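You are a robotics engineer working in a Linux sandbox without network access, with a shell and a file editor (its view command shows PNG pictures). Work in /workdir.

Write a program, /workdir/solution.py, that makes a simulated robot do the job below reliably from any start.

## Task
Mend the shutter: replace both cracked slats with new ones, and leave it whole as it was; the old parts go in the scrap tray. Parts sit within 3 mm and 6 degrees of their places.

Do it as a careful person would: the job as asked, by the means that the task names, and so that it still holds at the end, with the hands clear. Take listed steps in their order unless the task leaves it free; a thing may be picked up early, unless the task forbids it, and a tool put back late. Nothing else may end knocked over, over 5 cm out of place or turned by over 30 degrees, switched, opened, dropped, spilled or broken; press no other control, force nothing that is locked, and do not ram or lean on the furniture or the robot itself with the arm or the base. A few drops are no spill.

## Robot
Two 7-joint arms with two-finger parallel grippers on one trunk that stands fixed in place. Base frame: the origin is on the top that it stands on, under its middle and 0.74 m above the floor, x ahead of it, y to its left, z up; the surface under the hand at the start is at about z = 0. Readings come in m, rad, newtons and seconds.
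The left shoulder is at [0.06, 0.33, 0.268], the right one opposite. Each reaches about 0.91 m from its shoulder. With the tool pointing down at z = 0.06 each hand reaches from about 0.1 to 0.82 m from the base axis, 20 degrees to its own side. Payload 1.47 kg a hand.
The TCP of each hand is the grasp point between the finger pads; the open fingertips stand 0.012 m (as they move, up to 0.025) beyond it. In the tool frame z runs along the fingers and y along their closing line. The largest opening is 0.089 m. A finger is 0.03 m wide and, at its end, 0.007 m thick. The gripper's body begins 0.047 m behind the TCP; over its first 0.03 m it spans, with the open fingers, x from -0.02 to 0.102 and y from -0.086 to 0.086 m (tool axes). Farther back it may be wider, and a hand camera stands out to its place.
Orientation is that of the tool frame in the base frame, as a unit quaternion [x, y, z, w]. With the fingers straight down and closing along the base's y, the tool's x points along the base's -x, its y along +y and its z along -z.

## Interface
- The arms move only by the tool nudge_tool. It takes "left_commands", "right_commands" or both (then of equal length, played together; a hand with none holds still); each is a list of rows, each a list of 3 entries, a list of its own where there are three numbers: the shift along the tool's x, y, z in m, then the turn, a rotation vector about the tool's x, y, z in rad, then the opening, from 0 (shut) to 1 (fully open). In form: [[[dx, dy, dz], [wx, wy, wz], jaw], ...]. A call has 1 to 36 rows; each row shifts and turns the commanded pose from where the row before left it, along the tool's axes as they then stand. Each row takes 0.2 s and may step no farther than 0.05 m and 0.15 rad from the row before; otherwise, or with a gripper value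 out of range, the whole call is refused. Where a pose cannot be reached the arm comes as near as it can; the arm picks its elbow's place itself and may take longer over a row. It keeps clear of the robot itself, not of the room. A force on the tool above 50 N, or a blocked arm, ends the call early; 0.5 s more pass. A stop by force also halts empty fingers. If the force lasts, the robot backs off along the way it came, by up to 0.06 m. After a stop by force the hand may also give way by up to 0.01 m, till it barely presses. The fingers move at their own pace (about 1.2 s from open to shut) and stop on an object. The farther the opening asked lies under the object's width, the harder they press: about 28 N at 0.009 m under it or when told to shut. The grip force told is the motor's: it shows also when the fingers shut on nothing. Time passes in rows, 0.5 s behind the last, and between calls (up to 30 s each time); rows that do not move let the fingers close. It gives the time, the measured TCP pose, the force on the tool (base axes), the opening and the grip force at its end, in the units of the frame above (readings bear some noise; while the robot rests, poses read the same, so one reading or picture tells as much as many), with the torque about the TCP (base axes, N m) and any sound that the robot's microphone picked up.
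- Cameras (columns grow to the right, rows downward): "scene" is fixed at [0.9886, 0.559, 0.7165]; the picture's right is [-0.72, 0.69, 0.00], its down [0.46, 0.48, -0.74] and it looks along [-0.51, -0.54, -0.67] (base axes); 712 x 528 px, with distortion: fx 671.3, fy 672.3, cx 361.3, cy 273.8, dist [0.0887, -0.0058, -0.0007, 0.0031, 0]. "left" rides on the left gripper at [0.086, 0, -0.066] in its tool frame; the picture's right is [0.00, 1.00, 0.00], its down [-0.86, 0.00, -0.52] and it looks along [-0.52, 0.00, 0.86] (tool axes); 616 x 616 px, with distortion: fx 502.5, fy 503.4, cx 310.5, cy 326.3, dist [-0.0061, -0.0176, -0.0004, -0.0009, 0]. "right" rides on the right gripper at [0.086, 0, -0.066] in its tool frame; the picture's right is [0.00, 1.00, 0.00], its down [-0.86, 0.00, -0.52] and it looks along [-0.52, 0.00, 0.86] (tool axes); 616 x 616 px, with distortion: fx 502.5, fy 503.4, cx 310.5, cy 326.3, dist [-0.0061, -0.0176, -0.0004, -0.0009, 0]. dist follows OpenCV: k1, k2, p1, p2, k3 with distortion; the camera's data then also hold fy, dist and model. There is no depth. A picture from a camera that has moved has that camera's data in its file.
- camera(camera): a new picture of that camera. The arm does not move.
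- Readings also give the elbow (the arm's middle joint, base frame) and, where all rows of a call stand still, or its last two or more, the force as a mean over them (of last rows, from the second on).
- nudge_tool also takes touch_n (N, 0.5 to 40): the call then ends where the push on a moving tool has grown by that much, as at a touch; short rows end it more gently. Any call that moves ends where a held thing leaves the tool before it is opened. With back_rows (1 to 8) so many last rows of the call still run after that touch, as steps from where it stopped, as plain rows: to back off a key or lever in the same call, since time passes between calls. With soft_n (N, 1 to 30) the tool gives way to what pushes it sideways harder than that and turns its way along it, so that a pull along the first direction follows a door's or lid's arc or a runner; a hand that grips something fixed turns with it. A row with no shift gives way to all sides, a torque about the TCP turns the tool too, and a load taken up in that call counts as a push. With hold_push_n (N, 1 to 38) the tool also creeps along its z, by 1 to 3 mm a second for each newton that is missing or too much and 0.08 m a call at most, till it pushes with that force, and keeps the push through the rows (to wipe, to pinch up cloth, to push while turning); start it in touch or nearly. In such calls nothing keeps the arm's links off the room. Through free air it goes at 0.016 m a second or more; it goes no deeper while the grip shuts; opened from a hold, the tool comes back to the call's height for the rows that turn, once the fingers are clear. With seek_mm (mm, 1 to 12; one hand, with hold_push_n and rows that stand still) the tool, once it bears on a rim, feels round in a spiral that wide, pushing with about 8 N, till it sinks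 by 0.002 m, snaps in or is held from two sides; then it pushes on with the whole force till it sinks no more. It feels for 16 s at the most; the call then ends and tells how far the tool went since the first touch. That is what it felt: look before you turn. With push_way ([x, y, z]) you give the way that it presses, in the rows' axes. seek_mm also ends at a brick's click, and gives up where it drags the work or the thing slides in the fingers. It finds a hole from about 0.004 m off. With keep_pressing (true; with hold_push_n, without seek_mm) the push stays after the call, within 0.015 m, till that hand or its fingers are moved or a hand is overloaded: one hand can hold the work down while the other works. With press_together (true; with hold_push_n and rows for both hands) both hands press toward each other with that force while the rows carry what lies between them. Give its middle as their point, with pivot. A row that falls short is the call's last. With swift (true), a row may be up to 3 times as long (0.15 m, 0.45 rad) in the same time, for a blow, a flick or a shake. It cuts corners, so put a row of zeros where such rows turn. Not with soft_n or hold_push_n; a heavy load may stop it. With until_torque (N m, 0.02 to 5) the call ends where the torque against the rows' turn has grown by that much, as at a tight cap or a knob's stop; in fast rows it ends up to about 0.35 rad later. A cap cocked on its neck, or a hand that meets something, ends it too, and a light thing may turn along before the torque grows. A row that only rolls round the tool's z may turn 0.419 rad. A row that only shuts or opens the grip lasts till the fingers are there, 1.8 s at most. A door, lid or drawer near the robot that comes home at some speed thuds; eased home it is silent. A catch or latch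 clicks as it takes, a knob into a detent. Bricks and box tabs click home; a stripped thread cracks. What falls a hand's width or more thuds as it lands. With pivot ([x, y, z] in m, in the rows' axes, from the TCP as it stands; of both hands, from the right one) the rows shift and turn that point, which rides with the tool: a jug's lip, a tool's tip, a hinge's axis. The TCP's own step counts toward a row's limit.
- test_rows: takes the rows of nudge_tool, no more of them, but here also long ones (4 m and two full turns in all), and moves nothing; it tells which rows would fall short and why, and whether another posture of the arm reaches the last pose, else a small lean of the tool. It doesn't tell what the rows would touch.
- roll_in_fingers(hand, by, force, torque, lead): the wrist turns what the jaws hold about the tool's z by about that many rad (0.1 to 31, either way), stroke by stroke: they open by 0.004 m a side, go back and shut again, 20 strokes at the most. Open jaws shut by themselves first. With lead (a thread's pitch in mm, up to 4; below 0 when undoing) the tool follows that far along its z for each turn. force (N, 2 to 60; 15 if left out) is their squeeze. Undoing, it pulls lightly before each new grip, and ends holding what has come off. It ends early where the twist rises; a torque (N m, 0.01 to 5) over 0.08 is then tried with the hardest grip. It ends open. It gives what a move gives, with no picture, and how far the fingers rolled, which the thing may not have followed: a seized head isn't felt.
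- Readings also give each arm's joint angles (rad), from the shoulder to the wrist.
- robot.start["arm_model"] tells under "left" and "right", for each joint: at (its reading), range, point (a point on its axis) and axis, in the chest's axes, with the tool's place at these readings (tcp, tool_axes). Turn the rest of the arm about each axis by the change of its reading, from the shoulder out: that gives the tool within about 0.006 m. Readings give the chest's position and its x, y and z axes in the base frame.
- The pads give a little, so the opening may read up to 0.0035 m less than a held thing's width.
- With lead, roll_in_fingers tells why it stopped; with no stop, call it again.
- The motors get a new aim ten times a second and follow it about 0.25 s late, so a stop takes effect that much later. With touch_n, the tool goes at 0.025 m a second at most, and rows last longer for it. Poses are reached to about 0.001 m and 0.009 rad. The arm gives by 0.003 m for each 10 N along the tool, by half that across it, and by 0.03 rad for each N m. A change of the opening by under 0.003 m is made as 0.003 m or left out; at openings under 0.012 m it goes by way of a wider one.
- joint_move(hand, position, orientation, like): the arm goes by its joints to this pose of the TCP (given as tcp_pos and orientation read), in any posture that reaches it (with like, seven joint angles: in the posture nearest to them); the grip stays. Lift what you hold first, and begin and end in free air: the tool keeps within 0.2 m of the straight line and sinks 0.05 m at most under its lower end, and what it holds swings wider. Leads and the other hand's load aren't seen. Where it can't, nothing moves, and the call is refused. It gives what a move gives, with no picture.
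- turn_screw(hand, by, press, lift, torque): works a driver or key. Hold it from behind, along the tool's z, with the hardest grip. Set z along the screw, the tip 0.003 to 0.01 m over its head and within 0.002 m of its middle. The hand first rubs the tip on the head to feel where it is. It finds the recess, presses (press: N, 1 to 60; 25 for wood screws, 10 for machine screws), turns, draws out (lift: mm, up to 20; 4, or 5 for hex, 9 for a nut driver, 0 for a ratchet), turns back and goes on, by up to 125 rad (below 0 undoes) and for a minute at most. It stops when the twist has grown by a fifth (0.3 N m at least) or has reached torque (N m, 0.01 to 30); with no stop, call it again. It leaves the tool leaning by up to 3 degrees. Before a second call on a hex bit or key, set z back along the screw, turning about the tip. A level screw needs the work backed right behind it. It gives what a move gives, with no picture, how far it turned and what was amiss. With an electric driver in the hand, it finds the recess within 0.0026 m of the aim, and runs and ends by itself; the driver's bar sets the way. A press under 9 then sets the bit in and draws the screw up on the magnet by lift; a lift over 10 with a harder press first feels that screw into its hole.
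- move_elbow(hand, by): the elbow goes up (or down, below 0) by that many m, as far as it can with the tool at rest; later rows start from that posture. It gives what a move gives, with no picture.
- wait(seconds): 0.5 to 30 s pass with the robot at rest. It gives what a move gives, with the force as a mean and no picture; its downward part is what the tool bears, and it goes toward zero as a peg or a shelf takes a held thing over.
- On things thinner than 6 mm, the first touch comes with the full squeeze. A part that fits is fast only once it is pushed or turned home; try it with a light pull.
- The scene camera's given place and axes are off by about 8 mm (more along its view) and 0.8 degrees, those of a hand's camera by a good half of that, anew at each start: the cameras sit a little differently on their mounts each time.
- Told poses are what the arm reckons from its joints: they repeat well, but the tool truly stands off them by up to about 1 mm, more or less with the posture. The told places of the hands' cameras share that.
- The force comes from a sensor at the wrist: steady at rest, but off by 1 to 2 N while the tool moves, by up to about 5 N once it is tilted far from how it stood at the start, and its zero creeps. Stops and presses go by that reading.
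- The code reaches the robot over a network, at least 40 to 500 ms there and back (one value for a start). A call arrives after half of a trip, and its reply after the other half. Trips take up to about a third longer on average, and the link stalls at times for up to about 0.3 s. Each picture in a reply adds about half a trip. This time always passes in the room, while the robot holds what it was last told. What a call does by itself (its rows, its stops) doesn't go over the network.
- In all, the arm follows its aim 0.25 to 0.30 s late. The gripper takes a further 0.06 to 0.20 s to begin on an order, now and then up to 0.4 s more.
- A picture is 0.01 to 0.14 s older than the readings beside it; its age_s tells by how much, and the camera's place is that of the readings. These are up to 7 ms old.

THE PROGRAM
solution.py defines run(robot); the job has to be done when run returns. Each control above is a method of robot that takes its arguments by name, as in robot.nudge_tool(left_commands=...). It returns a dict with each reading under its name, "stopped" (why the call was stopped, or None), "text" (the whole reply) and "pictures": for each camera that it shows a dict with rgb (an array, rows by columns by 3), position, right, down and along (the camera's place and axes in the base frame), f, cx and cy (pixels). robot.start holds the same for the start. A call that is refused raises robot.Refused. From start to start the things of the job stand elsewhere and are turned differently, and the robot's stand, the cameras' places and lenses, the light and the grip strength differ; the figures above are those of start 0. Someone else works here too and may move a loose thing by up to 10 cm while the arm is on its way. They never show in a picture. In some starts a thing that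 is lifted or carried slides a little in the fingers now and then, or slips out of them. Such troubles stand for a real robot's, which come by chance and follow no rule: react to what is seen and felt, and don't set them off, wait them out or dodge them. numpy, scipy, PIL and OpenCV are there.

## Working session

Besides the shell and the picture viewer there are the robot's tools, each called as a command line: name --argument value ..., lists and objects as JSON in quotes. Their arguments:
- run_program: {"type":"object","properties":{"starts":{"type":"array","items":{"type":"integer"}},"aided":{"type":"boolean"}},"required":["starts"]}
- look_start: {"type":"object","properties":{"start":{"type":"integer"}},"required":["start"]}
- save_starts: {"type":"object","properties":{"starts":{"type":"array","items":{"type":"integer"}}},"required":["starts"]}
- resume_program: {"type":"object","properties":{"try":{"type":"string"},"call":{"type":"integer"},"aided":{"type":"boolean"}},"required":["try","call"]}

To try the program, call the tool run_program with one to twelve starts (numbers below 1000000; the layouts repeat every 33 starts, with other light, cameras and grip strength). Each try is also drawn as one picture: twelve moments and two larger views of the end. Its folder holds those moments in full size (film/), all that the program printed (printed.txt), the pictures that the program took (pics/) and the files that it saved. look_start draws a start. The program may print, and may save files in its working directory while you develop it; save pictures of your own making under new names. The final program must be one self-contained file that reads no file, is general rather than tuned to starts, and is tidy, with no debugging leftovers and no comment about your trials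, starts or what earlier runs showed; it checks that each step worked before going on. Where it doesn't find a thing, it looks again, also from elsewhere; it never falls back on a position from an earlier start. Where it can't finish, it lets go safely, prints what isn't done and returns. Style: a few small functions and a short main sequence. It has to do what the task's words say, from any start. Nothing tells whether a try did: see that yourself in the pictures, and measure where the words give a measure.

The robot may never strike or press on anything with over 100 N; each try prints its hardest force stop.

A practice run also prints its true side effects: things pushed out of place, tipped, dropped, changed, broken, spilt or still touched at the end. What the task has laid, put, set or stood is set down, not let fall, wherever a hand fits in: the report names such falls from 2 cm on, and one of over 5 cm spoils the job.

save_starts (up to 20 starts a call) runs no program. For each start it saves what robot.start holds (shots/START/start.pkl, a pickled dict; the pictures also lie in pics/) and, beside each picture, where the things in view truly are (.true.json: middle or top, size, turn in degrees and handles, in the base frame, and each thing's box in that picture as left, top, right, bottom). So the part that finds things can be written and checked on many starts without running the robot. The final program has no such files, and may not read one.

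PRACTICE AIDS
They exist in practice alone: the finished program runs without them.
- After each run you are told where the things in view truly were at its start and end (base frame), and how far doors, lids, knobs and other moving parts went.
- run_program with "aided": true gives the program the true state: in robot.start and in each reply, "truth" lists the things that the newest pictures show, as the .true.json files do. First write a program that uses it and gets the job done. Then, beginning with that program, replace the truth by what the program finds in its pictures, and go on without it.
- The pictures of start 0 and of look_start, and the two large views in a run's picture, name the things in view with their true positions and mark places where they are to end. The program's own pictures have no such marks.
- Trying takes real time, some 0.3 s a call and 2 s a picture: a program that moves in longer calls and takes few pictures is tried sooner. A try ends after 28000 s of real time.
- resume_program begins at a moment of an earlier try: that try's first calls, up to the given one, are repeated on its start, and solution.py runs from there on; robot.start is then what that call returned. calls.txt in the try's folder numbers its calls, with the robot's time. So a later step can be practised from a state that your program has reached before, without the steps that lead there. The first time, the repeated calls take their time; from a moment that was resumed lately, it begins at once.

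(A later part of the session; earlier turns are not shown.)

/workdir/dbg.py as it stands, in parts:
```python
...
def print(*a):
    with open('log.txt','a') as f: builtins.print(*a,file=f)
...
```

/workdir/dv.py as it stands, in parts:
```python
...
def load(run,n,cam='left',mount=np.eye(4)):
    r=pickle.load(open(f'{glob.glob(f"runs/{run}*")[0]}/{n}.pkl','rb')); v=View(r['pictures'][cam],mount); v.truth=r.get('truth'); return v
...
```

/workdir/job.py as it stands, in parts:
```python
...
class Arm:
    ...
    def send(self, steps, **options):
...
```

```bash
cd /workdir; python3 - <<'E'
import pickle
r=pickle.load(open('runs/007_start9/p014.pkl','rb'))['last']
for k,v in r.items(): print(k,v)
E
cat > solution.py <<'E'
import sys; sys.path.insert(0,'/workdir')
import job, dbg
from job import *
def run(robot):
    robot=dbg.Spy(robot)
    a=Arm(robot,'left'); a.width=0
    for n in (12,18,24,30,36):
        a.send([np.zeros(6)]*8,hold_push_n=n)
        print(n,a.pose[:3,3],a.force,a.reply.get('heard'),a.reply['stopped'],[l for l in robot.r.start['text'].split('\n')][:0])
    print(a.reply['text'][-500:])
E
```

```text
stopped None
time_s 21.8
left_tcp_pos [0.5437, 0.0139, 0.2424]
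left_orientation [0.925, 0.379, 0.0, 0.0]
left_ft_force [0.9, 0.2, 0.5]
left_ft_torque [-0.03, 0.13, 0.0]
left_opening 0.0395
left_gripper_force 0.0
left_joint angles [0.93, 0.391, -0.436, 1.527, 0.169, 1.262, 1.25]
left_elbow [0.1711, 0.2191, 0.521]
right_tcp_pos [0.3661, -0.1908, 0.2355]
right_orientation [0.28, 0.96, -0.001, -0.002]
right_ft_force [0.0, -0.1, -0.2]
right_ft_torque [0.02, 0.0, 0.0]
right_opening 0.0
right_gripper_force 22.9
right_joint angles [-1.374, -1.641, 0.894, 2.314, 1.121, 2.107, 3.06]
right_elbow [0.0429, -0.033, 0.28]
left joints allow a turn about the tool's z of [4.538, -1.92]
chest position [-0.0, 0.0, 0.2682]
chest axes [[1.0, 0.0, 0.0], [0.0, 1.0, 0.0], [0.0, 0.0, 1.0]]
```

resume_program --try "runs/007_start1" --call 128 --aided true

```text
start 1: the program ran to its end; ended at 211 s after 5 calls; force stops 0; side effects: shutter frame is still touched; shutter strip2 is still touched; picture: runs/008_start1/film.png
truly, at the start (base frame, m): shutter slat middle [0.485, -0.09, 0.03], turned 90.0 degrees; shutter slat middle [0.485, -0.05, 0.03], turned 90.0 degrees; shutter slat middle [0.495, 0.28, 0.032], turned -174.0 degrees; shutter slat middle [0.495, 0.34, 0.032], turned -174.0 degrees; shutter slat middle [0.485, 0.07, 0.03], turned 90.0 degrees; shutter slat middle [0.485, 0.11, 0.03], turned 90.0 degrees; cover strip middle [0.574, 0.01, 0.053], turned 90.0 degrees; cover strip middle [0.396, 0.01, 0.053], turned 90.0 degrees; cracked slat middle [0.485, -0.01, 0.03], turned 90.0 degrees; cracked slat middle [0.485, 0.03, 0.03], turned 90.0 degrees; scrap tray top [0.495, -0.3, 0.014], turned 90.0 degrees; shutter leaflet middle [0.184, -0.006, 0.133], turned 90.0 degrees; shutter frame middle [0.482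, 0.01, 0.033], turned 90.0 degrees; shutter work board middle [0.505, 0.01, 0.014], turned 90.0 degrees; scrap tray middle [0.495, -0.3, 0.023], turned 90.0 degrees
truly, at the end (base frame, m): shutter slat middle [0.486, -0.09, 0.029], turned 90.0 degrees; shutter slat middle [0.486, -0.05, 0.029], turned 90.0 degrees; shutter slat middle [0.485, 0.03, 0.029], turned 90.0 degrees; shutter slat middle [0.486, -0.01, 0.029], turned 90.0 degrees; shutter slat middle [0.486, 0.07, 0.029], turned 90.0 degrees; shutter slat middle [0.486, 0.11, 0.029], turned 90.0 degrees; cover strip middle [0.505, -0.2, 0.017], turned 0.0 degrees; cover strip middle [0.397, 0.01, 0.053], turned 90.0 degrees; cracked slat middle [0.489, -0.337, 0.018], turned 92.0 degrees; cracked slat middle [0.489, -0.287, 0.018], turned 93.0 degrees; scrap tray top [0.496, -0.302, 0.014], turned 90.0 degrees; shutter frame middle [0.484, 0.01, 0.032], turned 90.0 degrees; shutter work board middle [0.505, 0.01, 0.014], turned 90.0 degrees; shutter leaflet middle [0.184, -0.006, 0.133], turned 90.0 degrees; scrap tray middle [0.496, -0.302, 0.023], turned 90.0 degrees
12 [0.3972 0.046  0.0744] [-4.5  1.5 11.8] None None []
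18 [0.3974 0.0459 0.0741] [-7.6  4.  19.4] None None []
24 [0.3969 0.0464 0.0729] [-9.4  6.3 23.2] snap None []
30 [0.397  0.0456 0.0715] [-10.4   6.8  29. ] None None []
36 [0.3971 0.0456 0.0714] [-13.2   9.2  36.1] None None []
92]
right_orientation: [0.001, 1.0, 0.002, -0.001]
right_ft_force: [-0.2, -0.3, 0.2]
right_mean force: [-0.32, -0.32, 0.32]
right_ft_torque: [0.03, -0.03, -0.01]
right_opening: 0.0
right_gripper_force: 21.2
right_joint angles: [1.119, -0.998, -1.023, 1.93, -0.822, 1.792, -2.978]
right_elbow: [-0.0008, -0.5581, 0.4499]
left joints allow a turn about the tool's z of: [5.411, -1.571]
chest position: [-0.0002, -0.0, 0.268]
chest axes: [[1.0, 0.0, 0.0005], [0.0, 1.0, 0.0001], [-0.0005, -0.0001, 1.0]]
```

View /workdir/runs/007_start9/pics/015_scene.png

```text
The path /workdir/runs/007_start9/pics/015_scene.png does not exist. Please provide a valid path.
```

```bash
cd /workdir; python3 - <<'E'
import pickle,numpy as np
np.set_printoptions(precision=2,suppress=True,linewidth=200)
for i in range(33):
    s=pickle.load(open(f'shots/{i}/start.pkl','rb'))
    if i in (0,1,9,10,11,15,17,21,22,26,27,30,32): print(i,'L',np.array(s['left_joint angles']),np.array(s['left_orientation']),'R',np.array(s['right_joint angles']),np.array(s['right_orientation']),np.array(s['right_elbow']))
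A=np.array([[pickle.load(open(f'shots/{i}/start.pkl','rb'))[h+'_joint angles'] for h in('left','right')] for i in range(33) if i not in (9,15,22,26,27)])
print(A.min(0),A.max(0))
E
ls runs/007_start9/pics | grep scene; ./lg 007_start9 ' r t='
```

```text
0 L [ 1.19 -0.67 -0.7   2.23 -0.41  1.46 -2.48] [0. 1. 0. 0.] R [ 1.43 -0.46 -0.86  2.11 -0.35  1.36 -2.44] [0. 1. 0. 0.] [ 0.09 -0.44  0.55]
1 L [ 1.06 -0.44 -0.39  2.03 -0.16  1.52 -2.43] [ 0.  1. -0.  0.] R [ 0.85 -0.35 -0.21  2.13 -0.07  1.35 -2.48] [ 0.  1.  0. -0.] [ 0.04 -0.38  0.56]
9 L [ 0.92 -0.51 -0.49  2.13 -0.23  1.48 -2.64] [0. 1. 0. 0.] R [ 0.42  0.54 -0.57  1.43  0.29  1.26  2.97] [0. 1. 0. 0.] [ 0.24 -0.28  0.5 ]
10 L [ 1.24 -0.78 -0.66  2.1  -0.45  1.69 -2.46] [0. 1. 0. 0.] R [ 0.48  0.14  0.21  1.51 -0.03  1.49 -2.45] [0. 1. 0. 0.] [ 0.14 -0.28  0.55]
11 L [ 0.8  -0.27 -0.14  1.98 -0.04  1.43 -2.47] [0. 1. 0. 0.] R [ 1.06 -0.59 -0.41  2.13 -0.22  1.57 -2.42] [0. 1. 0. 0.] [ 0.02 -0.45  0.54]
15 L [ 1.83 -0.46 -1.66  1.96 -0.49  1.18 -2.77] [-0.  1.  0.  0.] R [-0.8   0.88  1.29  1.39 -0.84  1.48 -2.69] [0. 1. 0. 0.] [ 0.26 -0.46  0.44]
17 L [ 0.83 -0.5  -0.46  2.29 -0.22  1.31 -2.66] [0. 1. 0. 0.] R [ 0.94 -0.33 -0.28  2.09 -0.09  1.37 -2.45] [0. 1. 0. 0.] [ 0.04 -0.38  0.56]
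21 L [ 0.77 -0.38 -0.15  2.09 -0.06  1.43 -2.51] [0. 1. 0. 0.] R [ 1.62 -0.62 -1.08  2.09 -0.54  1.4  -2.41] [0. 1. 0. 0.] [ 0.11 -0.48  0.52]
22 L [ 1.06 -0.57 -0.41  2.14 -0.22  1.54 -2.42] [-0.  1. -0.  0.] R [ 1.85 -0.86 -1.47  1.92 -0.86  1.42 -2.53] [0. 1. 0. 0.] [ 0.17 -0.53  0.46]
26 L [ 1.19 -0.35 -0.68  2.11 -0.22  1.32 -2.54] [-0.  1.  0. -0.] R [ 1.85 -0.73 -1.4   1.75 -0.71  1.55 -2.62] [0. 1. 0. 0.] [ 0.16 -0.5   0.49]
27 L [ 0.83 -0.54 -0.46  2.25 -0.23  1.38 -2.67] [0. 1. 0. 0.] R [-1.69 -1.19  0.94  2.08  0.91  1.88  2.28] [-0.  1.  0.  0.] [ 0.13 -0.08  0.4 ]
30 L [ 0.65 -0.36 -0.28  2.29 -0.11  1.21 -2.72] [0. 1. 0. 0.] R [ 1.09 -0.6  -0.43  2.16 -0.24  1.54 -2.41] [0. 1. 0. 0.] [ 0.02 -0.45  0.54]
32 L [ 1.39 -0.79 -0.85  2.31 -0.57  1.45 -2.35] [-0.  1.  0.  0.] R [ 0.84 -0.29 -0.19  2.15 -0.05  1.28 -2.47] [-0.  1.  0.  0.] [ 0.04 -0.36  0.56]
[[ 0.65 -0.79 -0.94  1.98 -0.57  1.21 -2.72]
 [ 0.48 -0.62 -1.08  1.51 -0.54  1.19 -2.62]] [[ 1.42 -0.27 -0.14  2.31 -0.04  1.69 -2.35]
 [ 1.62  0.14  0.21  2.18  0.01  1.57 -2.4 ]]
000_scene.json
000_scene.png
019_scene.json
019_scene.png
== /workdir/runs/007_start9
 1 r t=3 survey>go>move p=[0.399,-0.5496,0.3298] f=[0.4,-0.5,0.1] tq=[0.06,0.07,0.0] o=0.0 
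 12 r t=20 remove_strip>go>move p=[0.3661,-0.1907,0.2356] f=[0.1,-0.2,-0.3] tq=[0.04,0.01,0.0] o=0.0 
```

View /workdir/runs/007_start9/film.png

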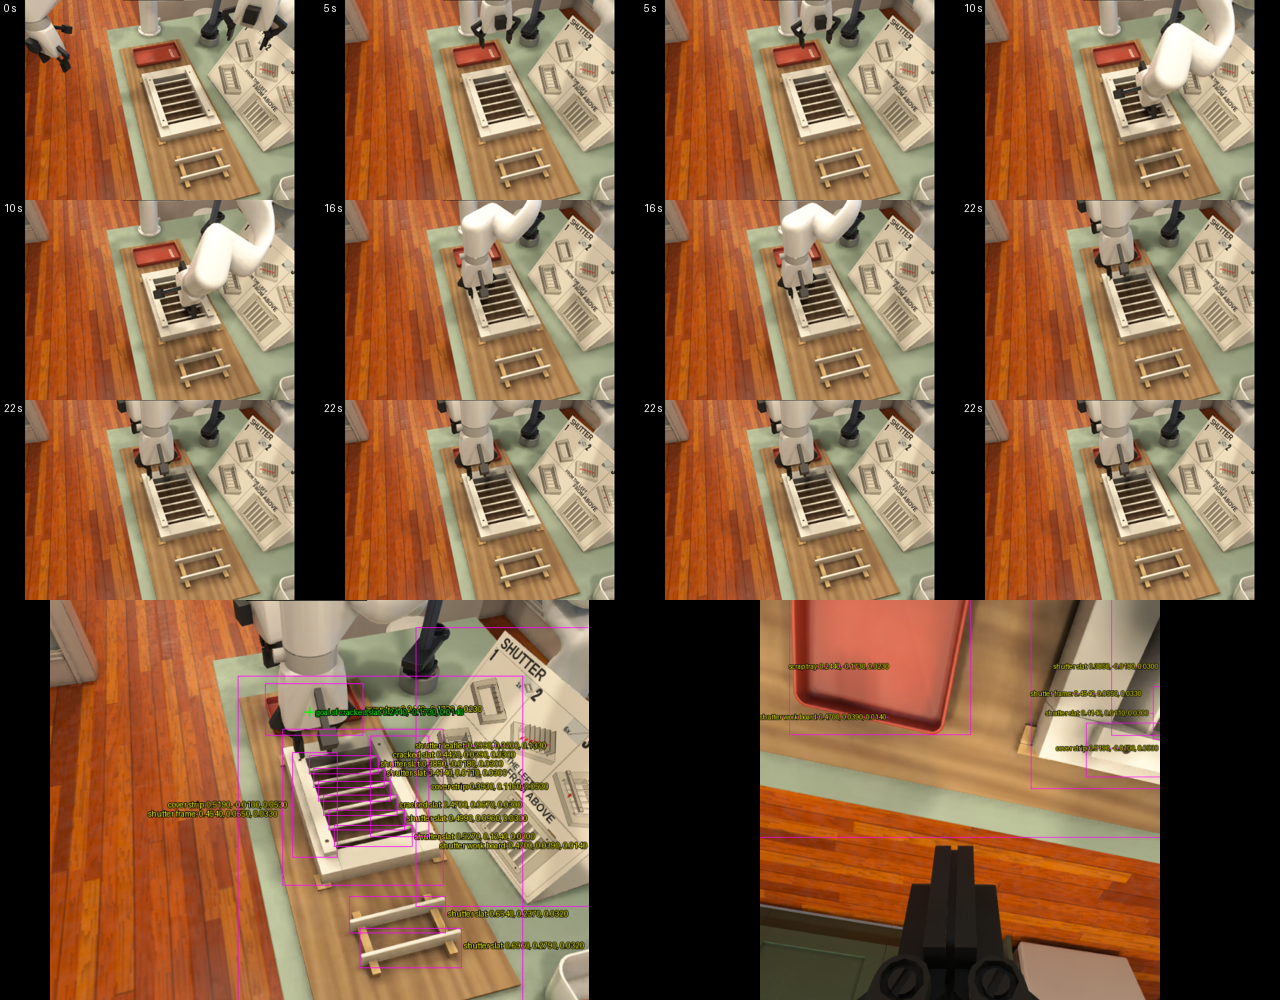

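```bash
cd /workdir && ls && cat vis.py
```

```text
__pycache__
colors.py
dbg.py
devlib.py
dv.py
job.py
lg
m0.npy
pics
runs
sheet.py
shots
solution.py
start0
t1.py
t2.py
t3.py
t4.py
truthlog.py
v
vis.py
import itertools
import cv2
import numpy as np
from scipy.ndimage import gaussian_filter1d, map_coordinates
from scipy.optimize import least_squares
from scipy.spatial.transform import Rotation

def place(x=0.0, y=0.0, z=0.0, yaw=0.0, roll=0.0, pitch=0.0):
    pose = np.eye(4)
    pose[:3, :3] = Rotation.from_euler("ZXY", [yaw, roll, pitch], degrees=True).as_matrix()
    pose[:3, 3] = x, y, z
    return pose

def twist(step):
    pose = place(*step[:3])
    pose[:3, :3] = Rotation.from_rotvec(step[3:]).as_matrix()
    return pose

def untwist(pose):
    return np.r_[pose[:3, 3], Rotation.from_matrix(pose[:3, :3]).as_rotvec()]

def apply(pose, points):
    return np.asarray(points, float) @ pose[:3, :3].T + pose[:3, 3]

def ramp(x, zero, one):
    return np.clip((x - zero) / (one - zero), 0, 1)

inv = np.linalg.inv

class View:
    def __init__(self, picture, mount=np.eye(4)):
        self.lens, self.mount = picture, mount
        self.told = place(*picture["position"])
        axes = np.column_stack([picture[k] for k in ("right", "down", "along")])
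        self.told[:3, :3] = Rotation.from_matrix(axes).as_matrix()
        rgb = picture["rgb"].astype(np.float32)
        self.blue = rgb[..., 2]
        r, g, b = cv2.split(cv2.GaussianBlur(rgb, (0, 0), 0.8) + 1)
        warm, ruddy = (r - b) / (r + b), (r - g) / (r + g)
        self.white = ramp(warm, 0.29, 0.21) * ramp(b, 45, 70)
        self.wood = ramp(warm, 0.21, 0.29) * ramp(ruddy, 0.28, 0.22)
        self.red = ramp(ruddy, 0.22, 0.28) * ramp(warm, 0.75, 0.68)
        black = (r < 60) & (warm < 0.25)
        black[:int(0.6 * len(black))] = False
        self.clear = 1 - cv2.dilate(black.astype(np.float32), np.ones((9, 9)))

    def project(self, points, nudge=np.eye(4)):
        local = apply(inv(self.told @ self.mount @ nudge), points)
        depth = np.maximum(local[..., 2], 1e-3)
        x, y = np.clip(local[..., 0] / depth, -1.2, 1.2), np.clip(local[..., 1] / depth, -1.2, 1.2)
        k1, k2, p1, p2, k3 = self.lens.get("dist", np.zeros(5))
        rr = x * x + y * y
        scale = 1 + rr * (k1 + rr * (k2 + rr * k3))
        column = x * scale + 2 * p1 * x * y + p2 * (rr + 2 * x * x)
        row = y * scale + p1 * (rr + 2 * y * y) + 2 * p2 * x * y
        return np.stack([column * self.lens["f"] + self.lens["cx"],
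                         row * self.lens.get("fy", self.lens["f"]) + self.lens["cy"]], -1)

    @staticmethod
    def sample(image, pixels):
        return map_coordinates(image, [pixels[..., 1], pixels[..., 0]], order=1)

    def edges(self, segments, reach):
        a, b = self.project(segments[:, 0]), self.project(segments[:, 1])
        along = (b - a) / np.maximum(np.linalg.norm(b - a, axis=1, keepdims=True), 1e-6)
        normal, middle = along[:, ::-1] * (1, -1), self.project(segments.mean(1))
        steps = np.arange(-reach - 2, reach + 2.1, 0.5)
        lines = middle[:, None] + steps[:, None] * normal[:, None]
        seen = self.sample(self.clear, lines).min(1) > 0.5
        profile = sum(self.sample(self.blue, lines + k * along[:, None]) for k in (-1, 0, 1)) / 3
        rise = gaussian_filter1d(profile, 1.5, order=1) * 2
        best = (rise * np.exp(-0.5 * (steps / reach) ** 2))[:, 4:-4].argmax(1) + 4
        index = np.arange(len(best))
        best += (rise[index[:, None], best[:, None] + (-1, 0, 1)]).argmax(1) - 1
        before, peak, after = (rise[index, best + k] for k in (-1, 0, 1))
        sharp = seen & (peak > 5) & (peak >= before) & (peak >= after)
        shift = steps[best] + 0.25 * (after - before) / np.maximum(2 * peak - before - after, 1e-6)
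        return seen, sharp, normal, middle + shift[:, None] * normal

def polyline(corners, pitch):
    pieces = []
    for a, b in zip(corners[:-1], corners[1:]):
        stops = np.linspace(a, b, int(np.ceil(np.linalg.norm(np.subtract(b, a)) / pitch)) + 1)
        pieces.append(np.stack([stops[:-1], stops[1:]], 1))
    return np.concatenate(pieces)

def circle(x, y, z, radius, count=16):
    turn = np.linspace(0, -2 * np.pi, count + 1)
    return np.column_stack([x + radius * np.cos(turn), y + radius * np.sin(turn), np.full(count + 1, z)])

def silhouette(view, pose, corners):
    pixels = view.project(apply(pose, corners))
    order = cv2.convexHull(pixels.astype(np.float32), clockwise=True, returnPoints=False)[:, 0]
    order = np.r_[order, order[0]]
    pieces = []
    for a, b in zip(order[:-1], order[1:]):
        length = np.linalg.norm(pixels[a] - pixels[b])
        if length > 1.5:
            stops = np.linspace(corners[a], corners[b], 2 + int(min(length / 12, 50)))
            pieces.append(np.stack([stops[:-1], stops[1:]], 1))
    return np.concatenate(pieces or [np.zeros((0, 2, 3))])

def fit(views, outline, pose, slack, reaches=(16, 8, 3), mount_slack=np.zeros(6), dbg=None):
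    scale, x = np.r_[slack, mount_slack], np.zeros(12)
    start, mount = pose, views[0].mount
    for reach in reaches:
        hits, wanted = [], 0
        for view in views:
            segments = outline(view, pose)
            seen, sharp, normal, found = view.edges(apply(pose, segments), reach)
            hits.append((view, segments.mean(1)[sharp], normal[sharp], found[sharp]))
            wanted += seen.sum()
        for view in views:
            view.mount = mount
        def misfit(x):
            moved, nudge = start @ twist(x[:6] * scale[:6]), twist(x[6:] * scale[6:])
            return np.concatenate([((v.project(apply(moved, p), nudge) - f) * n).sum(1) for v, p, n, f in hits])
        soft = reach / 4
        def cost(x):
            gap = misfit(x)
            return np.r_[np.sign(gap) * soft * np.sqrt(np.log1p((gap / soft) ** 2)), x]
        x = least_squares(cost, x, max_nfev=12).x
        gaps = misfit(x)
        pose = start @ twist(x[:6] * scale[:6])
        for view in views:
            view.mount = mount @ twist(x[6:] * scale[6:])
    if dbg is not None: dbg.update(hits=hits,gaps=gaps)
    return pose, (np.abs(gaps) < 1.5).sum() / max(wanted, 20)

def match(views, layers, centre, span, yaws, cell):
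    size = max(np.hypot(abs(x) + dx / 2, abs(y) + dy / 2) for _, _, boxes in layers for x, y, dx, dy, _ in boxes)
    half, rim = int(span / cell), int(size / cell) + 1
    axis = np.arange(-half - rim, half + rim + 1) * cell
    gx, gy = np.meshgrid(axis, axis)
    maps = []
    for colour, z, _ in layers:
        points = apply(centre, np.dstack([gx, gy, np.full_like(gx, z)]))
        pixels = [v.project(points) for v in views]
        seen = sum(v.sample(v.clear, p) for v, p in zip(views, pixels))
        total = sum(v.sample(v.clear * (2 * getattr(v, colour) - 1), p) for v, p in zip(views, pixels))
        maps.append((total / np.maximum(seen, 1)).astype(np.float32))
    kx, ky = np.meshgrid(*[np.arange(-rim, rim + 1) * cell] * 2)
    best = -np.inf, None
    for yaw in yaws:
        c, s = np.cos(np.radians(yaw)), np.sin(np.radians(yaw))
        u, v, score = c * kx + s * ky, c * ky - s * kx, 0
        for image, (_, _, boxes) in zip(maps, layers):
            kernel = sum(w * cell ** 2 / (dx * dy) * ramp(abs(u - x), (dx + cell) / 2, (dx - cell) / 2) * ramp(abs(v - y), (dy + cell) / 2, (dy - cell) / 2)
                         for x, y, dx, dy, w in boxes)
            score = score + cv2.matchTemplate(image, kernel.astype(np.float32), cv2.TM_CCORR)
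        _, top, _, (column, row) = cv2.minMaxLoc(score)
        if top > best[0]:
            best = top, centre @ place((column - half) * cell, (row - half) * cell, yaw=yaw)
    return best[1], best[0]
```

```bash
cd /workdir && cat job.py
```

```text
from vis import *

BOARD_Z, FRAME_Z, TRAY_Z = 0.010, 0.046, 0.014
SLAT, STRIP = (0.168, 0.007, 0.036), (0.27, 0.024, 0.013)
GROOVES = np.linspace(-0.1, 0.1, 6)
PEG_U, PEG_V = 0.089, 0.11
SLAT_GRASP = place(0.02, 0, 0.022, roll=180)
STRIP_GRASP = place(0.035, 0, 0.0205, roll=180)
PARK = place(0.40, -0.55, 0.33, yaw=180, roll=180)
OPEN = 0.089

def note(*a, **k): pass

class Trouble(Exception):
    pass

class Dropped(Trouble):
    pass

def slat_seat(k): return place(0, GROOVES[k], 0.030, roll=-35)
def strip_seat(side): return place(side * PEG_U, 0, FRAME_Z + STRIP[2] / 2, yaw=90)
def yaw_of(pose): return np.degrees(np.arctan2(pose[1, 0], pose[0, 0]))
def raised(pose, dz): return place(z=dz) @ pose
def apart(a, b, reach=0.1):
    ends = [(reach, 0, 0), (-reach, 0, 0)]
    return np.linalg.norm(apply(a, ends) - apply(b, ends), axis=1).max()

def rounded_box(size, radius):
    ball = np.array([d for d in itertools.product((0, 1), repeat=3) if any(d)], float)
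    corner = np.array(size) / 2 - radius + radius * ball / np.linalg.norm(ball, axis=1, keepdims=True)
    return np.concatenate([corner * signs for signs in itertools.product((1, -1), repeat=3)])

def frame_outline(view, pose):
    eye = apply(inv(pose), view.told[:3, 3])
    corners = np.array([(0.115 * a, 0.17 * b, FRAME_Z) for a, b in ((1, -1), (1, 1), (-1, 1), (-1, -1), (1, -1))])
    return [polyline([a, b], 0.01) for a, b in zip(corners[:-1], corners[1:]) if np.cross(b - a, eye - a)[2] > 0]

def stile_outline(view, pose, side):
    pieces = []
    for v in (PEG_V, -PEG_V):
        peg = [circle(side * PEG_U, v, z, r) for z, r in ((FRAME_Z, 0.003), (0.054, 0.003), (0.055, 0.002))]
        pieces.append(silhouette(view, pose, np.vstack(peg))[:, ::-1])
    for v in GROOVES + 0.0112:
        notch = [(0.077, -0.0049), (0.0852, -0.0049), (0.0852, 0.0049), (0.077, 0.0049)]
        pieces.append(polyline([(side * a, v + b, FRAME_Z) for a, b in notch[::-side]], 0.003))
        pieces.append(polyline([(side * 0.077, v - b, FRAME_Z) for b in (0.008, 0.032)[::side]], 0.006))
    return pieces

def shutter_outline(covered, bare):
    def outline(view, pose):
        pieces = frame_outline(view, pose)
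        for side in covered:
            pieces += [polyline(circle(side * PEG_U, v, FRAME_Z + STRIP[2], 0.0037), 1) for v in (PEG_V, -PEG_V)]
            pieces.append(polyline([(side * 0.077, v, FRAME_Z + STRIP[2]) for v in (0.12, -0.12)[::side]], 0.01))
        for side in bare:
            pieces += stile_outline(view, pose, side)
        return np.concatenate(pieces)
    return outline

def slat_outline(view, pose):
    return silhouette(view, pose, rounded_box(SLAT, 0.0028))

def strip_outline(view, pose):
    holes = [polyline(circle(x, 0, STRIP[2] / 2, 0.0037, 24), 1) for x in (PEG_V, -PEG_V)]
    return np.concatenate([silhouette(view, pose, rounded_box(STRIP, 0.0007))] + holes)

def ring(length, width, band, weight):
    return ([(0, s * (width + band) / 2, length, band, weight * 0.35) for s in (1, -1)]
            + [(s * (length + band) / 2, 0, band, width, weight * 0.15) for s in (1, -1)])

def patch(colour, z, length, width, gap, band):
    return [(colour, z, [(0, 0, length, width, 0.5)] + ring(length + 2 * gap, width + 2 * gap, band, -0.5))]

SHUTTER_LOOK = [("white", FRAME_Z, ring(0.17, 0.27, 0.03, 0.4)),
                ("wood", BOARD_Z, [(0, 0.21, 0.26, 0.04, 0.1), (0, -0.21, 0.26, 0.04, 0.1), (0.155, 0, 0.03, 0.8, 0.15), (0, 0.385, 0.28, 0.04, 0.1)]),
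                ("red", 0.02, [(0.01, -0.31, 0.18, 0.08, 0.15)])]
TRAY_LOOK = patch("red", 0.03, 0.22, 0.12, 0.003, 0.015)
STRIP_LOOK = patch("white", 0.02, 0.27, 0.024, 0.003, 0.008)
SLAT_LOOK = patch("white", 0.035, 0.17, 0.008, 0.008, 0.008)

HELD = (0.004, 0.001, 0.004, 0.01, 0.06, 0.01)
RESTING = (0.01, 0.01, 0.001, 0.003, 0.003, 0.05)

class Arm:
    def __init__(self, robot, hand):
        self.robot, self.hand, self.mount, self.holding = robot, hand, np.eye(4), False
        self.read(robot.start)
        self.width = min(self.opening, OPEN)

    def read(self, reply):
        self.reply = reply
        self.pose = place(*reply[self.hand + "_tcp_pos"])
        self.pose[:3, :3] = Rotation.from_quat(reply[self.hand + "_orientation"]).as_matrix()
        self.force = np.array(reply[self.hand + "_ft_force"])
        self.opening = reply[self.hand + "_opening"]

    def send(self, steps, **options):
        rows = [[list(s[:3]), list(s[3:]), self.width / OPEN] for s in np.asarray(steps, float).tolist()]
        for first in range(0, len(rows), 36):
            self.read(self.robot.nudge_tool(**{self.hand + "_commands": rows[first:first + 36]}, **options))
            if self.reply["stopped"]:
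                break
        if self.holding and self.opening < 0.003:
            raise Dropped("the part left the fingers")
        return self.reply["stopped"]

    def move(self, goal, step=0.04, **options):
        way = untwist(inv(self.pose) @ goal)
        count = int(max(np.linalg.norm(way[:3]) / step, np.linalg.norm(way[3:]) / 0.14)) + 1
        stops = [twist(way * k / count) for k in range(count + 1)]
        return self.send([untwist(inv(a) @ b) for a, b in zip(stops[:-1], stops[1:])], **options)

    def go(self, goal, step=0.04):
        stopped = self.move(goal, step)
        if stopped or apart(self.pose, goal) > 0.01:
            raise Trouble(f"the {self.hand} hand did not get to its place: {stopped}")

    def settle(self, goal):
        for _ in range(4):
            self.go(goal)
            if apart(self.pose, goal) < 0.0005:
                break

    def advance(self, distance, step=0.01, **options):
        return self.move(self.pose @ place(z=distance), step, **options)

    def jaws(self, width):
        self.width, self.holding = width, False
        self.send([np.zeros(6)])

    def grip(self, size):
        self.jaws(0)
        self.holding = abs(self.opening - size) < 0.003
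        return self.holding

    def look(self):
        return View(self.robot.camera(camera=self.hand)["pictures"][self.hand], self.mount)


class Job:
    def __init__(self, robot):
        self.robot, self.left, self.right = robot, Arm(robot, "left"), Arm(robot, "right")
        self.covered = {1, -1}

    def over(self, u, v, z, yaw=0, roll=0):
        return self.shutter @ place(u, v, z, roll=roll) @ place(yaw=yaw, roll=180)

    def scene(self):
        return View(self.robot.camera(camera="scene")["pictures"]["scene"])

    def survey(self):
        views = [View(p) for p in self.robot.start["pictures"].values()]
        self.shutter, score = match(views, SHUTTER_LOOK, place(0.45), 0.4, range(-180, 180, 3), 0.008)
        note("coarse", self.shutter, score)
        self.right.width = 0
        self.right.go(PARK)
        views = []
        for spot in ((0, -0.07, 0.26, -90), (0.03, 0, 0.26, 0), (0.03, 0.12, 0.2, 0, -35), (0, 0.07, 0.26, 90)):
            self.left.go(self.over(*spot))
            views.append(self.left.look())
        self.shutter, score = match(views, SHUTTER_LOOK[:1] + [("white", FRAME_Z, ring(0.23, 0.34, 0.02, -0.4))], self.shutter, 0.04, np.arange(-4, 4.1), 0.002)
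        note("coarse2", self.shutter, score)
        self.shutter, quality = fit(views, shutter_outline((1, -1), ()), self.shutter, (0.01, 0.01, 0.001, 0.001, 0.001, 0.03), (20, 10, 5, 3, 3), (0.005,) * 3 + (0.01,) * 3)
        self.left.mount = views[0].mount
        note("survey", self.shutter, quality, untwist(self.left.mount) * 1000)
        x, z = np.meshgrid(np.linspace(-0.06, 0.06, 60), np.linspace(-0.006, 0.012, 12))
        face = np.dstack([x, np.full_like(x, -SLAT[1] / 2), z])
        marks = [1 - views[0].sample(views[0].white, views[0].project(apply(self.shutter @ slat_seat(k), face))).mean() for k in range(6)]
        note("marks", np.round(marks, 2))
        return sorted(np.argsort(marks)[-2:])

    def sight_shutter(self, view, covered=None, bare=None):
        covered = self.covered if covered is None else covered
        bare = {1, -1} - self.covered if bare is None else bare
        pose, quality = fit([view], shutter_outline(covered, bare), self.shutter, (0.004, 0.004, 0.001, 0.002, 0.002, 0.015))
        note("shutter", pose, quality)
        if quality < 0.5:
            raise Trouble("the shutter is not where it was")
        self.shutter = pose

    def sight_held(self, view, outline, grasp):
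        pose, quality = fit([view], outline, self.left.pose @ inv(grasp), HELD, (24, 12, 6, 3))
        note("held", np.round(untwist(grasp @ inv(self.left.pose) @ pose) * ([1000] * 3 + [57.3] * 3), 2), quality)
        return inv(pose) @ self.left.pose

    def remove_strip(self, side):
        arm, other = self.left, self.right
        arm.width = 0.04
        arm.go(raised(self.shutter @ strip_seat(side) @ STRIP_GRASP, 0.07))
        self.sight_shutter(arm.look())
        other.go(self.over(0, -0.148, 0.2, 180))
        other.go(self.over(0, -0.148, 0.082, 180))
        other.advance(0.02, 0.004, touch_n=4)
        other.advance(0.006, 0.002)
        grasp = self.shutter @ strip_seat(side) @ STRIP_GRASP
        arm.go(raised(grasp, 0.02))
        arm.move(grasp, 0.005, touch_n=5)
        if not arm.grip(STRIP[1]):
            raise Trouble("missed the strip")
        arm.advance(-0.022, 0.002)
        self.covered.discard(side)
        other.advance(-0.08, 0.04)
        other.go(PARK)
        spot = self.shutter @ place(0.02, -0.21 * side, BOARD_Z + STRIP[2] / 2)
        arm.go(raised(spot @ STRIP_GRASP, 0.058))
        held = self.sight_held(arm.look(), strip_outline, STRIP_GRASP)
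        arm.go(raised(spot @ held, 0.012))
        arm.advance(0.02, 0.003, touch_n=3)
        arm.jaws(0.034)
        arm.advance(-0.1, 0.04)
        return spot

    def scrap_slat(self, k, number):
        arm = self.left
        arm.width = 0.022
        arm.go(self.shutter @ slat_seat(k) @ raised(SLAT_GRASP, 0.06))
        self.sight_shutter(arm.look())
        grasp = self.shutter @ slat_seat(k) @ SLAT_GRASP
        arm.go(grasp @ place(z=-0.035))
        arm.move(grasp, 0.005, touch_n=5)
        if not arm.grip(SLAT[1]):
            raise Trouble("missed the slat")
        arm.advance(-0.06, 0.005)
        arm.go(self.over(0.03, -0.19, 0.1, 0, -35))
        view = arm.look()
        held = self.sight_held(view, slat_outline, SLAT_GRASP)
        tray, score = match([view], TRAY_LOOK, self.shutter @ place(0.01, -0.31), 0.12, range(-30, 31, 2), 0.003)
        note("tray", tray, score)
        spot = tray @ place(0, (-0.044, 0.002)[number], TRAY_Z + 0.002, roll=-35) @ place(z=SLAT[2] / 2)
        arm.go(raised(spot @ held, 0.03))
        arm.go(raised(spot @ held, 0.008))
        arm.move(raised(spot @ held, -0.008), 0.003, touch_n=3)
        arm.jaws(0.018)
        arm.advance(-0.035)
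        arm.go(raised(arm.pose, 0.08))
        arm.look()

    def fit_slat(self, k):
        arm = self.left
        arm.width = 0.03
        arm.go(self.over(0.04, 0.3, 0.22))
        view = arm.look()
        slat, score = match([view], SLAT_LOOK, self.shutter @ place(0.01, 0.3), 0.1, range(-20, 21, 2), 0.002)
        slat, quality = fit([view], slat_outline, raised(slat, 0.032), (0.01, 0.005, 0.001, 0.05, 0.003, 0.05))
        note("slat", slat, score, quality)
        arm.go(raised(slat @ SLAT_GRASP, 0.06))
        slat, quality = fit([arm.look()], slat_outline, slat, (0.005, 0.005, 0.001, 0.05, 0.003, 0.05))
        note("slat2", slat, quality)
        slat = place(*slat[:3, 3], yaw=yaw_of(slat))
        arm.go(raised(slat @ SLAT_GRASP, 0.03))
        arm.move(slat @ SLAT_GRASP, 0.005, touch_n=5)
        if not arm.grip(SLAT[1]):
            raise Trouble("missed the slat")
        arm.advance(-0.05)
        held = self.sight_held(arm.look(), slat_outline, SLAT_GRASP)
        arm.go(self.shutter @ slat_seat(k) @ place(-0.008, 0, 0.06) @ held)
        view = arm.look()
        self.sight_shutter(view)
        held = self.sight_held(view, slat_outline, held)
        seat = self.shutter @ slat_seat(k)
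        arm.settle(seat @ place(z=0.045) @ held)
        arm.advance(0.05, 0.004, touch_n=5)
        short = untwist(inv(seat) @ arm.pose @ inv(held))
        note("slat in", short * 1000)
        if short[2] > 0.004:
            raise Trouble("slat jammed")
        arm.jaws(0.02)
        arm.advance(-0.06, 0.02)
        arm.look()

    def fit_strip(self, side, spot):
        arm = self.left
        arm.width = 0.036
        arm.go(raised(spot @ STRIP_GRASP, 0.16))
        view = arm.look()
        strip, score = match([view], STRIP_LOOK, place(*spot[:2, 3], yaw=yaw_of(spot)), 0.1, range(-20, 21, 2), 0.002)
        strip, quality = fit([view], strip_outline, raised(strip, 0.0165), RESTING)
        note("strip", strip, score, quality)
        arm.go(raised(strip @ STRIP_GRASP, 0.02))
        arm.move(strip @ STRIP_GRASP, 0.005, touch_n=5)
        if not arm.grip(STRIP[1]):
            raise Trouble("missed the strip")
        arm.advance(-0.06, 0.02)
        held = self.sight_held(arm.look(), strip_outline, STRIP_GRASP)
        arm.go(self.shutter @ place(-0.04 * side, 0, 0.02) @ strip_seat(side) @ held)
        view = arm.look()
        self.sight_shutter(view, (), (side,))
        held = self.sight_held(view, strip_outline, held)
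        seat = self.shutter @ strip_seat(side)
        arm.go(raised(seat @ held, 0.02))
        arm.settle(raised(seat @ held, 0.013))
        arm.advance(0.016, 0.002, touch_n=5)
        short = untwist(inv(seat) @ arm.pose @ inv(held))
        note("strip in", short * 1000)
        for _ in range(4):
            arm.advance(0.002)
        arm.advance(-0.008)
        arm.advance(-0.0015)
        arm.look()
        arm.jaws(0.04)
        arm.advance(-0.07, 0.04)
        self.covered.add(side)
        arm.look()


def run(robot):
    job = Job(robot)
    try:
        cracked = job.survey()
        spots = {side: job.remove_strip(side) for side in (1, -1)}
        for number, k in enumerate(cracked):
            job.scrap_slat(k, number)
            job.fit_slat(k)
        for side in (-1, 1):
            job.fit_strip(side, spots[side])
    except Trouble as why:
        print("NOT DONE:", why)
        job.left.holding = False
        job.left.go(raised(job.left.pose, 0.1))
        job.left.look()
        job.scene()
```

```bash
cd /workdir && cat dbg.py lg sheet.py dv.py; ls runs; nproc; free -g
```

```text
"""Development wrapper: logs every call, and the truth where there is one. The program itself never sees the truth."""
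import numpy as np, pickle, sys
np.set_printoptions(precision=4,suppress=True,linewidth=200)
import builtins
def print(*a):
    with open('log.txt','a') as f: builtins.print(*a,file=f)
class Spy:
    def __init__(s,robot):
        s.r=robot; s.start=dict(robot.start); s.Refused=robot.Refused; s.n=0; s.known=[]; s.t=0
        s.truth(s.start.pop('truth',None))
    def truth(s,T):
        for t in T or []:
            if 'centre' not in t or 'yaw' not in t: continue
            same=[k for k in s.known if k['name']==t['name'] and np.linalg.norm(np.subtract(k['centre'],t['centre']))<0.0025 and abs(k['tilt']-t['tilt'])<4]
            if not same:
                if s.n: print('      TRUE',t['name'],t['centre'],'yaw',t['yaw'],'tilt',t['tilt'],t['foot_top_z'])
                s.known.append(t)
    def __getattr__(s,name):
        def call(**kw):
            s.n+=1
            f=sys._getframe(1); names=[]
            while f and f.f_code.co_name!='run': names.append(f.f_code.co_name); f=f.f_back
            where='>'.join(n for n in names[::-1] if n not in('send','<listcomp>','<dictcomp>','<lambda>'))
            r=getattr(s.r,name)(**kw)
            if name=='camera':
                pickle.dump(dict(r,last=getattr(s,'last',None)),open(f'p{s.n:03d}.pkl','wb')); print(f'{s.n:3d} PIC {kw["camera"]} {where}')
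            else:
                h='left' if 'left_commands' in kw or kw.get('hand')=='left' else 'right'
                if h+'_tcp_pos' in r:
                    s.last={k:v for k,v in r.items() if k not in('text','pictures','truth')}
                    st=r['stopped'] or ''
                    if 'as much as was asked' in st: st='TOUCH'
                    print(f"{s.n:3d} {h[0]} t={r['time_s']:.0f} {where} p={r[h+'_tcp_pos']} f={r[h+'_ft_force']} tq={r[h+'_ft_torque']} o={r[h+'_opening']} {r.get('heard','')} {st and 'STOP '+st}")
                else: print(s.n,name,r['text'])
            r=dict(r); s.truth(r.pop('truth',None))
            return r
        return call
def note(*a):
    out=[]
    for x in a:
        if isinstance(x,np.ndarray) and x.shape==(4,4):
            from scipy.spatial.transform import Rotation
            out.append(f"{x[:3,3]} ypr={np.round(Rotation.from_matrix(x[:3,:3]).as_euler('ZXY',degrees=True),2)}")
        elif isinstance(x,(float,np.floating)): out.append(f'{x:.3f}')
        else: out.append(str(x))
    print('    #',*out)
#!/bin/bash
# lg RUNPREFIX PATTERN
for d in /workdir/runs/$1*; do echo "== $d"; grep -E "${2:-.}" $d/log.txt | sed 's/, /,/g; s/  */ /g' | cut -c1-${3:-190}; done
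import sys, cv2, numpy as np
def sheet(files, out, cols, scale=1.0, crop=None):
    ims=[]
    for f in files:
        im=cv2.imread(f) if isinstance(f,str) else f
        if crop: im=im[crop[1]:crop[3],crop[0]:crop[2]]
        im=cv2.resize(im,None,fx=scale,fy=scale,interpolation=cv2.INTER_AREA if scale<1 else cv2.INTER_CUBIC)
        if isinstance(f,str): cv2.putText(im,f[-28:],(3,14),0,0.45,(0,255,255),1)
        ims.append(im)
    h=max(i.shape[0] for i in ims); w=max(i.shape[1] for i in ims)
    rows=(len(ims)+cols-1)//cols
    S=np.zeros((rows*h,cols*w,3),np.uint8)
    for k,i in enumerate(ims): S[k//cols*h:k//cols*h+i.shape[0],k%cols*w:k%cols*w+i.shape[1]]=i
    cv2.imwrite(out,S)
from vis import *
import pickle, json, glob
np.set_printoptions(precision=4,suppress=True,linewidth=200)
def load(run,n,cam='left',mount=np.eye(4)):
    r=pickle.load(open(f'{glob.glob(f"runs/{run}*")[0]}/{n}.pkl','rb')); v=View(r['pictures'][cam],mount); v.truth=r.get('truth'); return v
def yawof(P): return np.degrees(np.arctan2(P[1,0],P[0,0]))
def draw(view,segs,dbg=None,k=0,scale=1):
    im=cv2.resize(view.lens['rgb'][:,:,::-1],None,fx=scale,fy=scale,interpolation=cv2.INTER_CUBIC)
    f=lambda p:tuple(int(round(((c+0.5)*scale-0.5)*16)) for c in p)
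    for s in segs:
        a,b=view.project(s); cv2.line(im,f(a),f(b),(255,0,0),1,cv2.LINE_AA,4)
    if dbg:
        for p in dbg['hits'][k][3]: cv2.circle(im,f(p),14,(0,0,255),-1,cv2.LINE_AA,4)
    return im
def topdown(view,pose,z,ur,vr,cell=0.00025):
    gu,gv=np.meshgrid(np.arange(*ur,cell),np.arange(vr[1],vr[0],-cell))
    px=view.project(apply(pose,np.dstack([gu,gv,np.full_like(gu,z)]))).astype(np.float32)
    return cv2.remap(view.lens['rgb'][:,:,::-1].copy(),px[...,0],px[...,1],cv2.INTER_CUBIC)
003_start0
004_start0
005_start0
006_start1
007_start1
007_start9
008_start1
2
               total        used        free      shared  buff/cache   available
Mem:               3           0           3           0           0           3
Swap:              0           0           0
```

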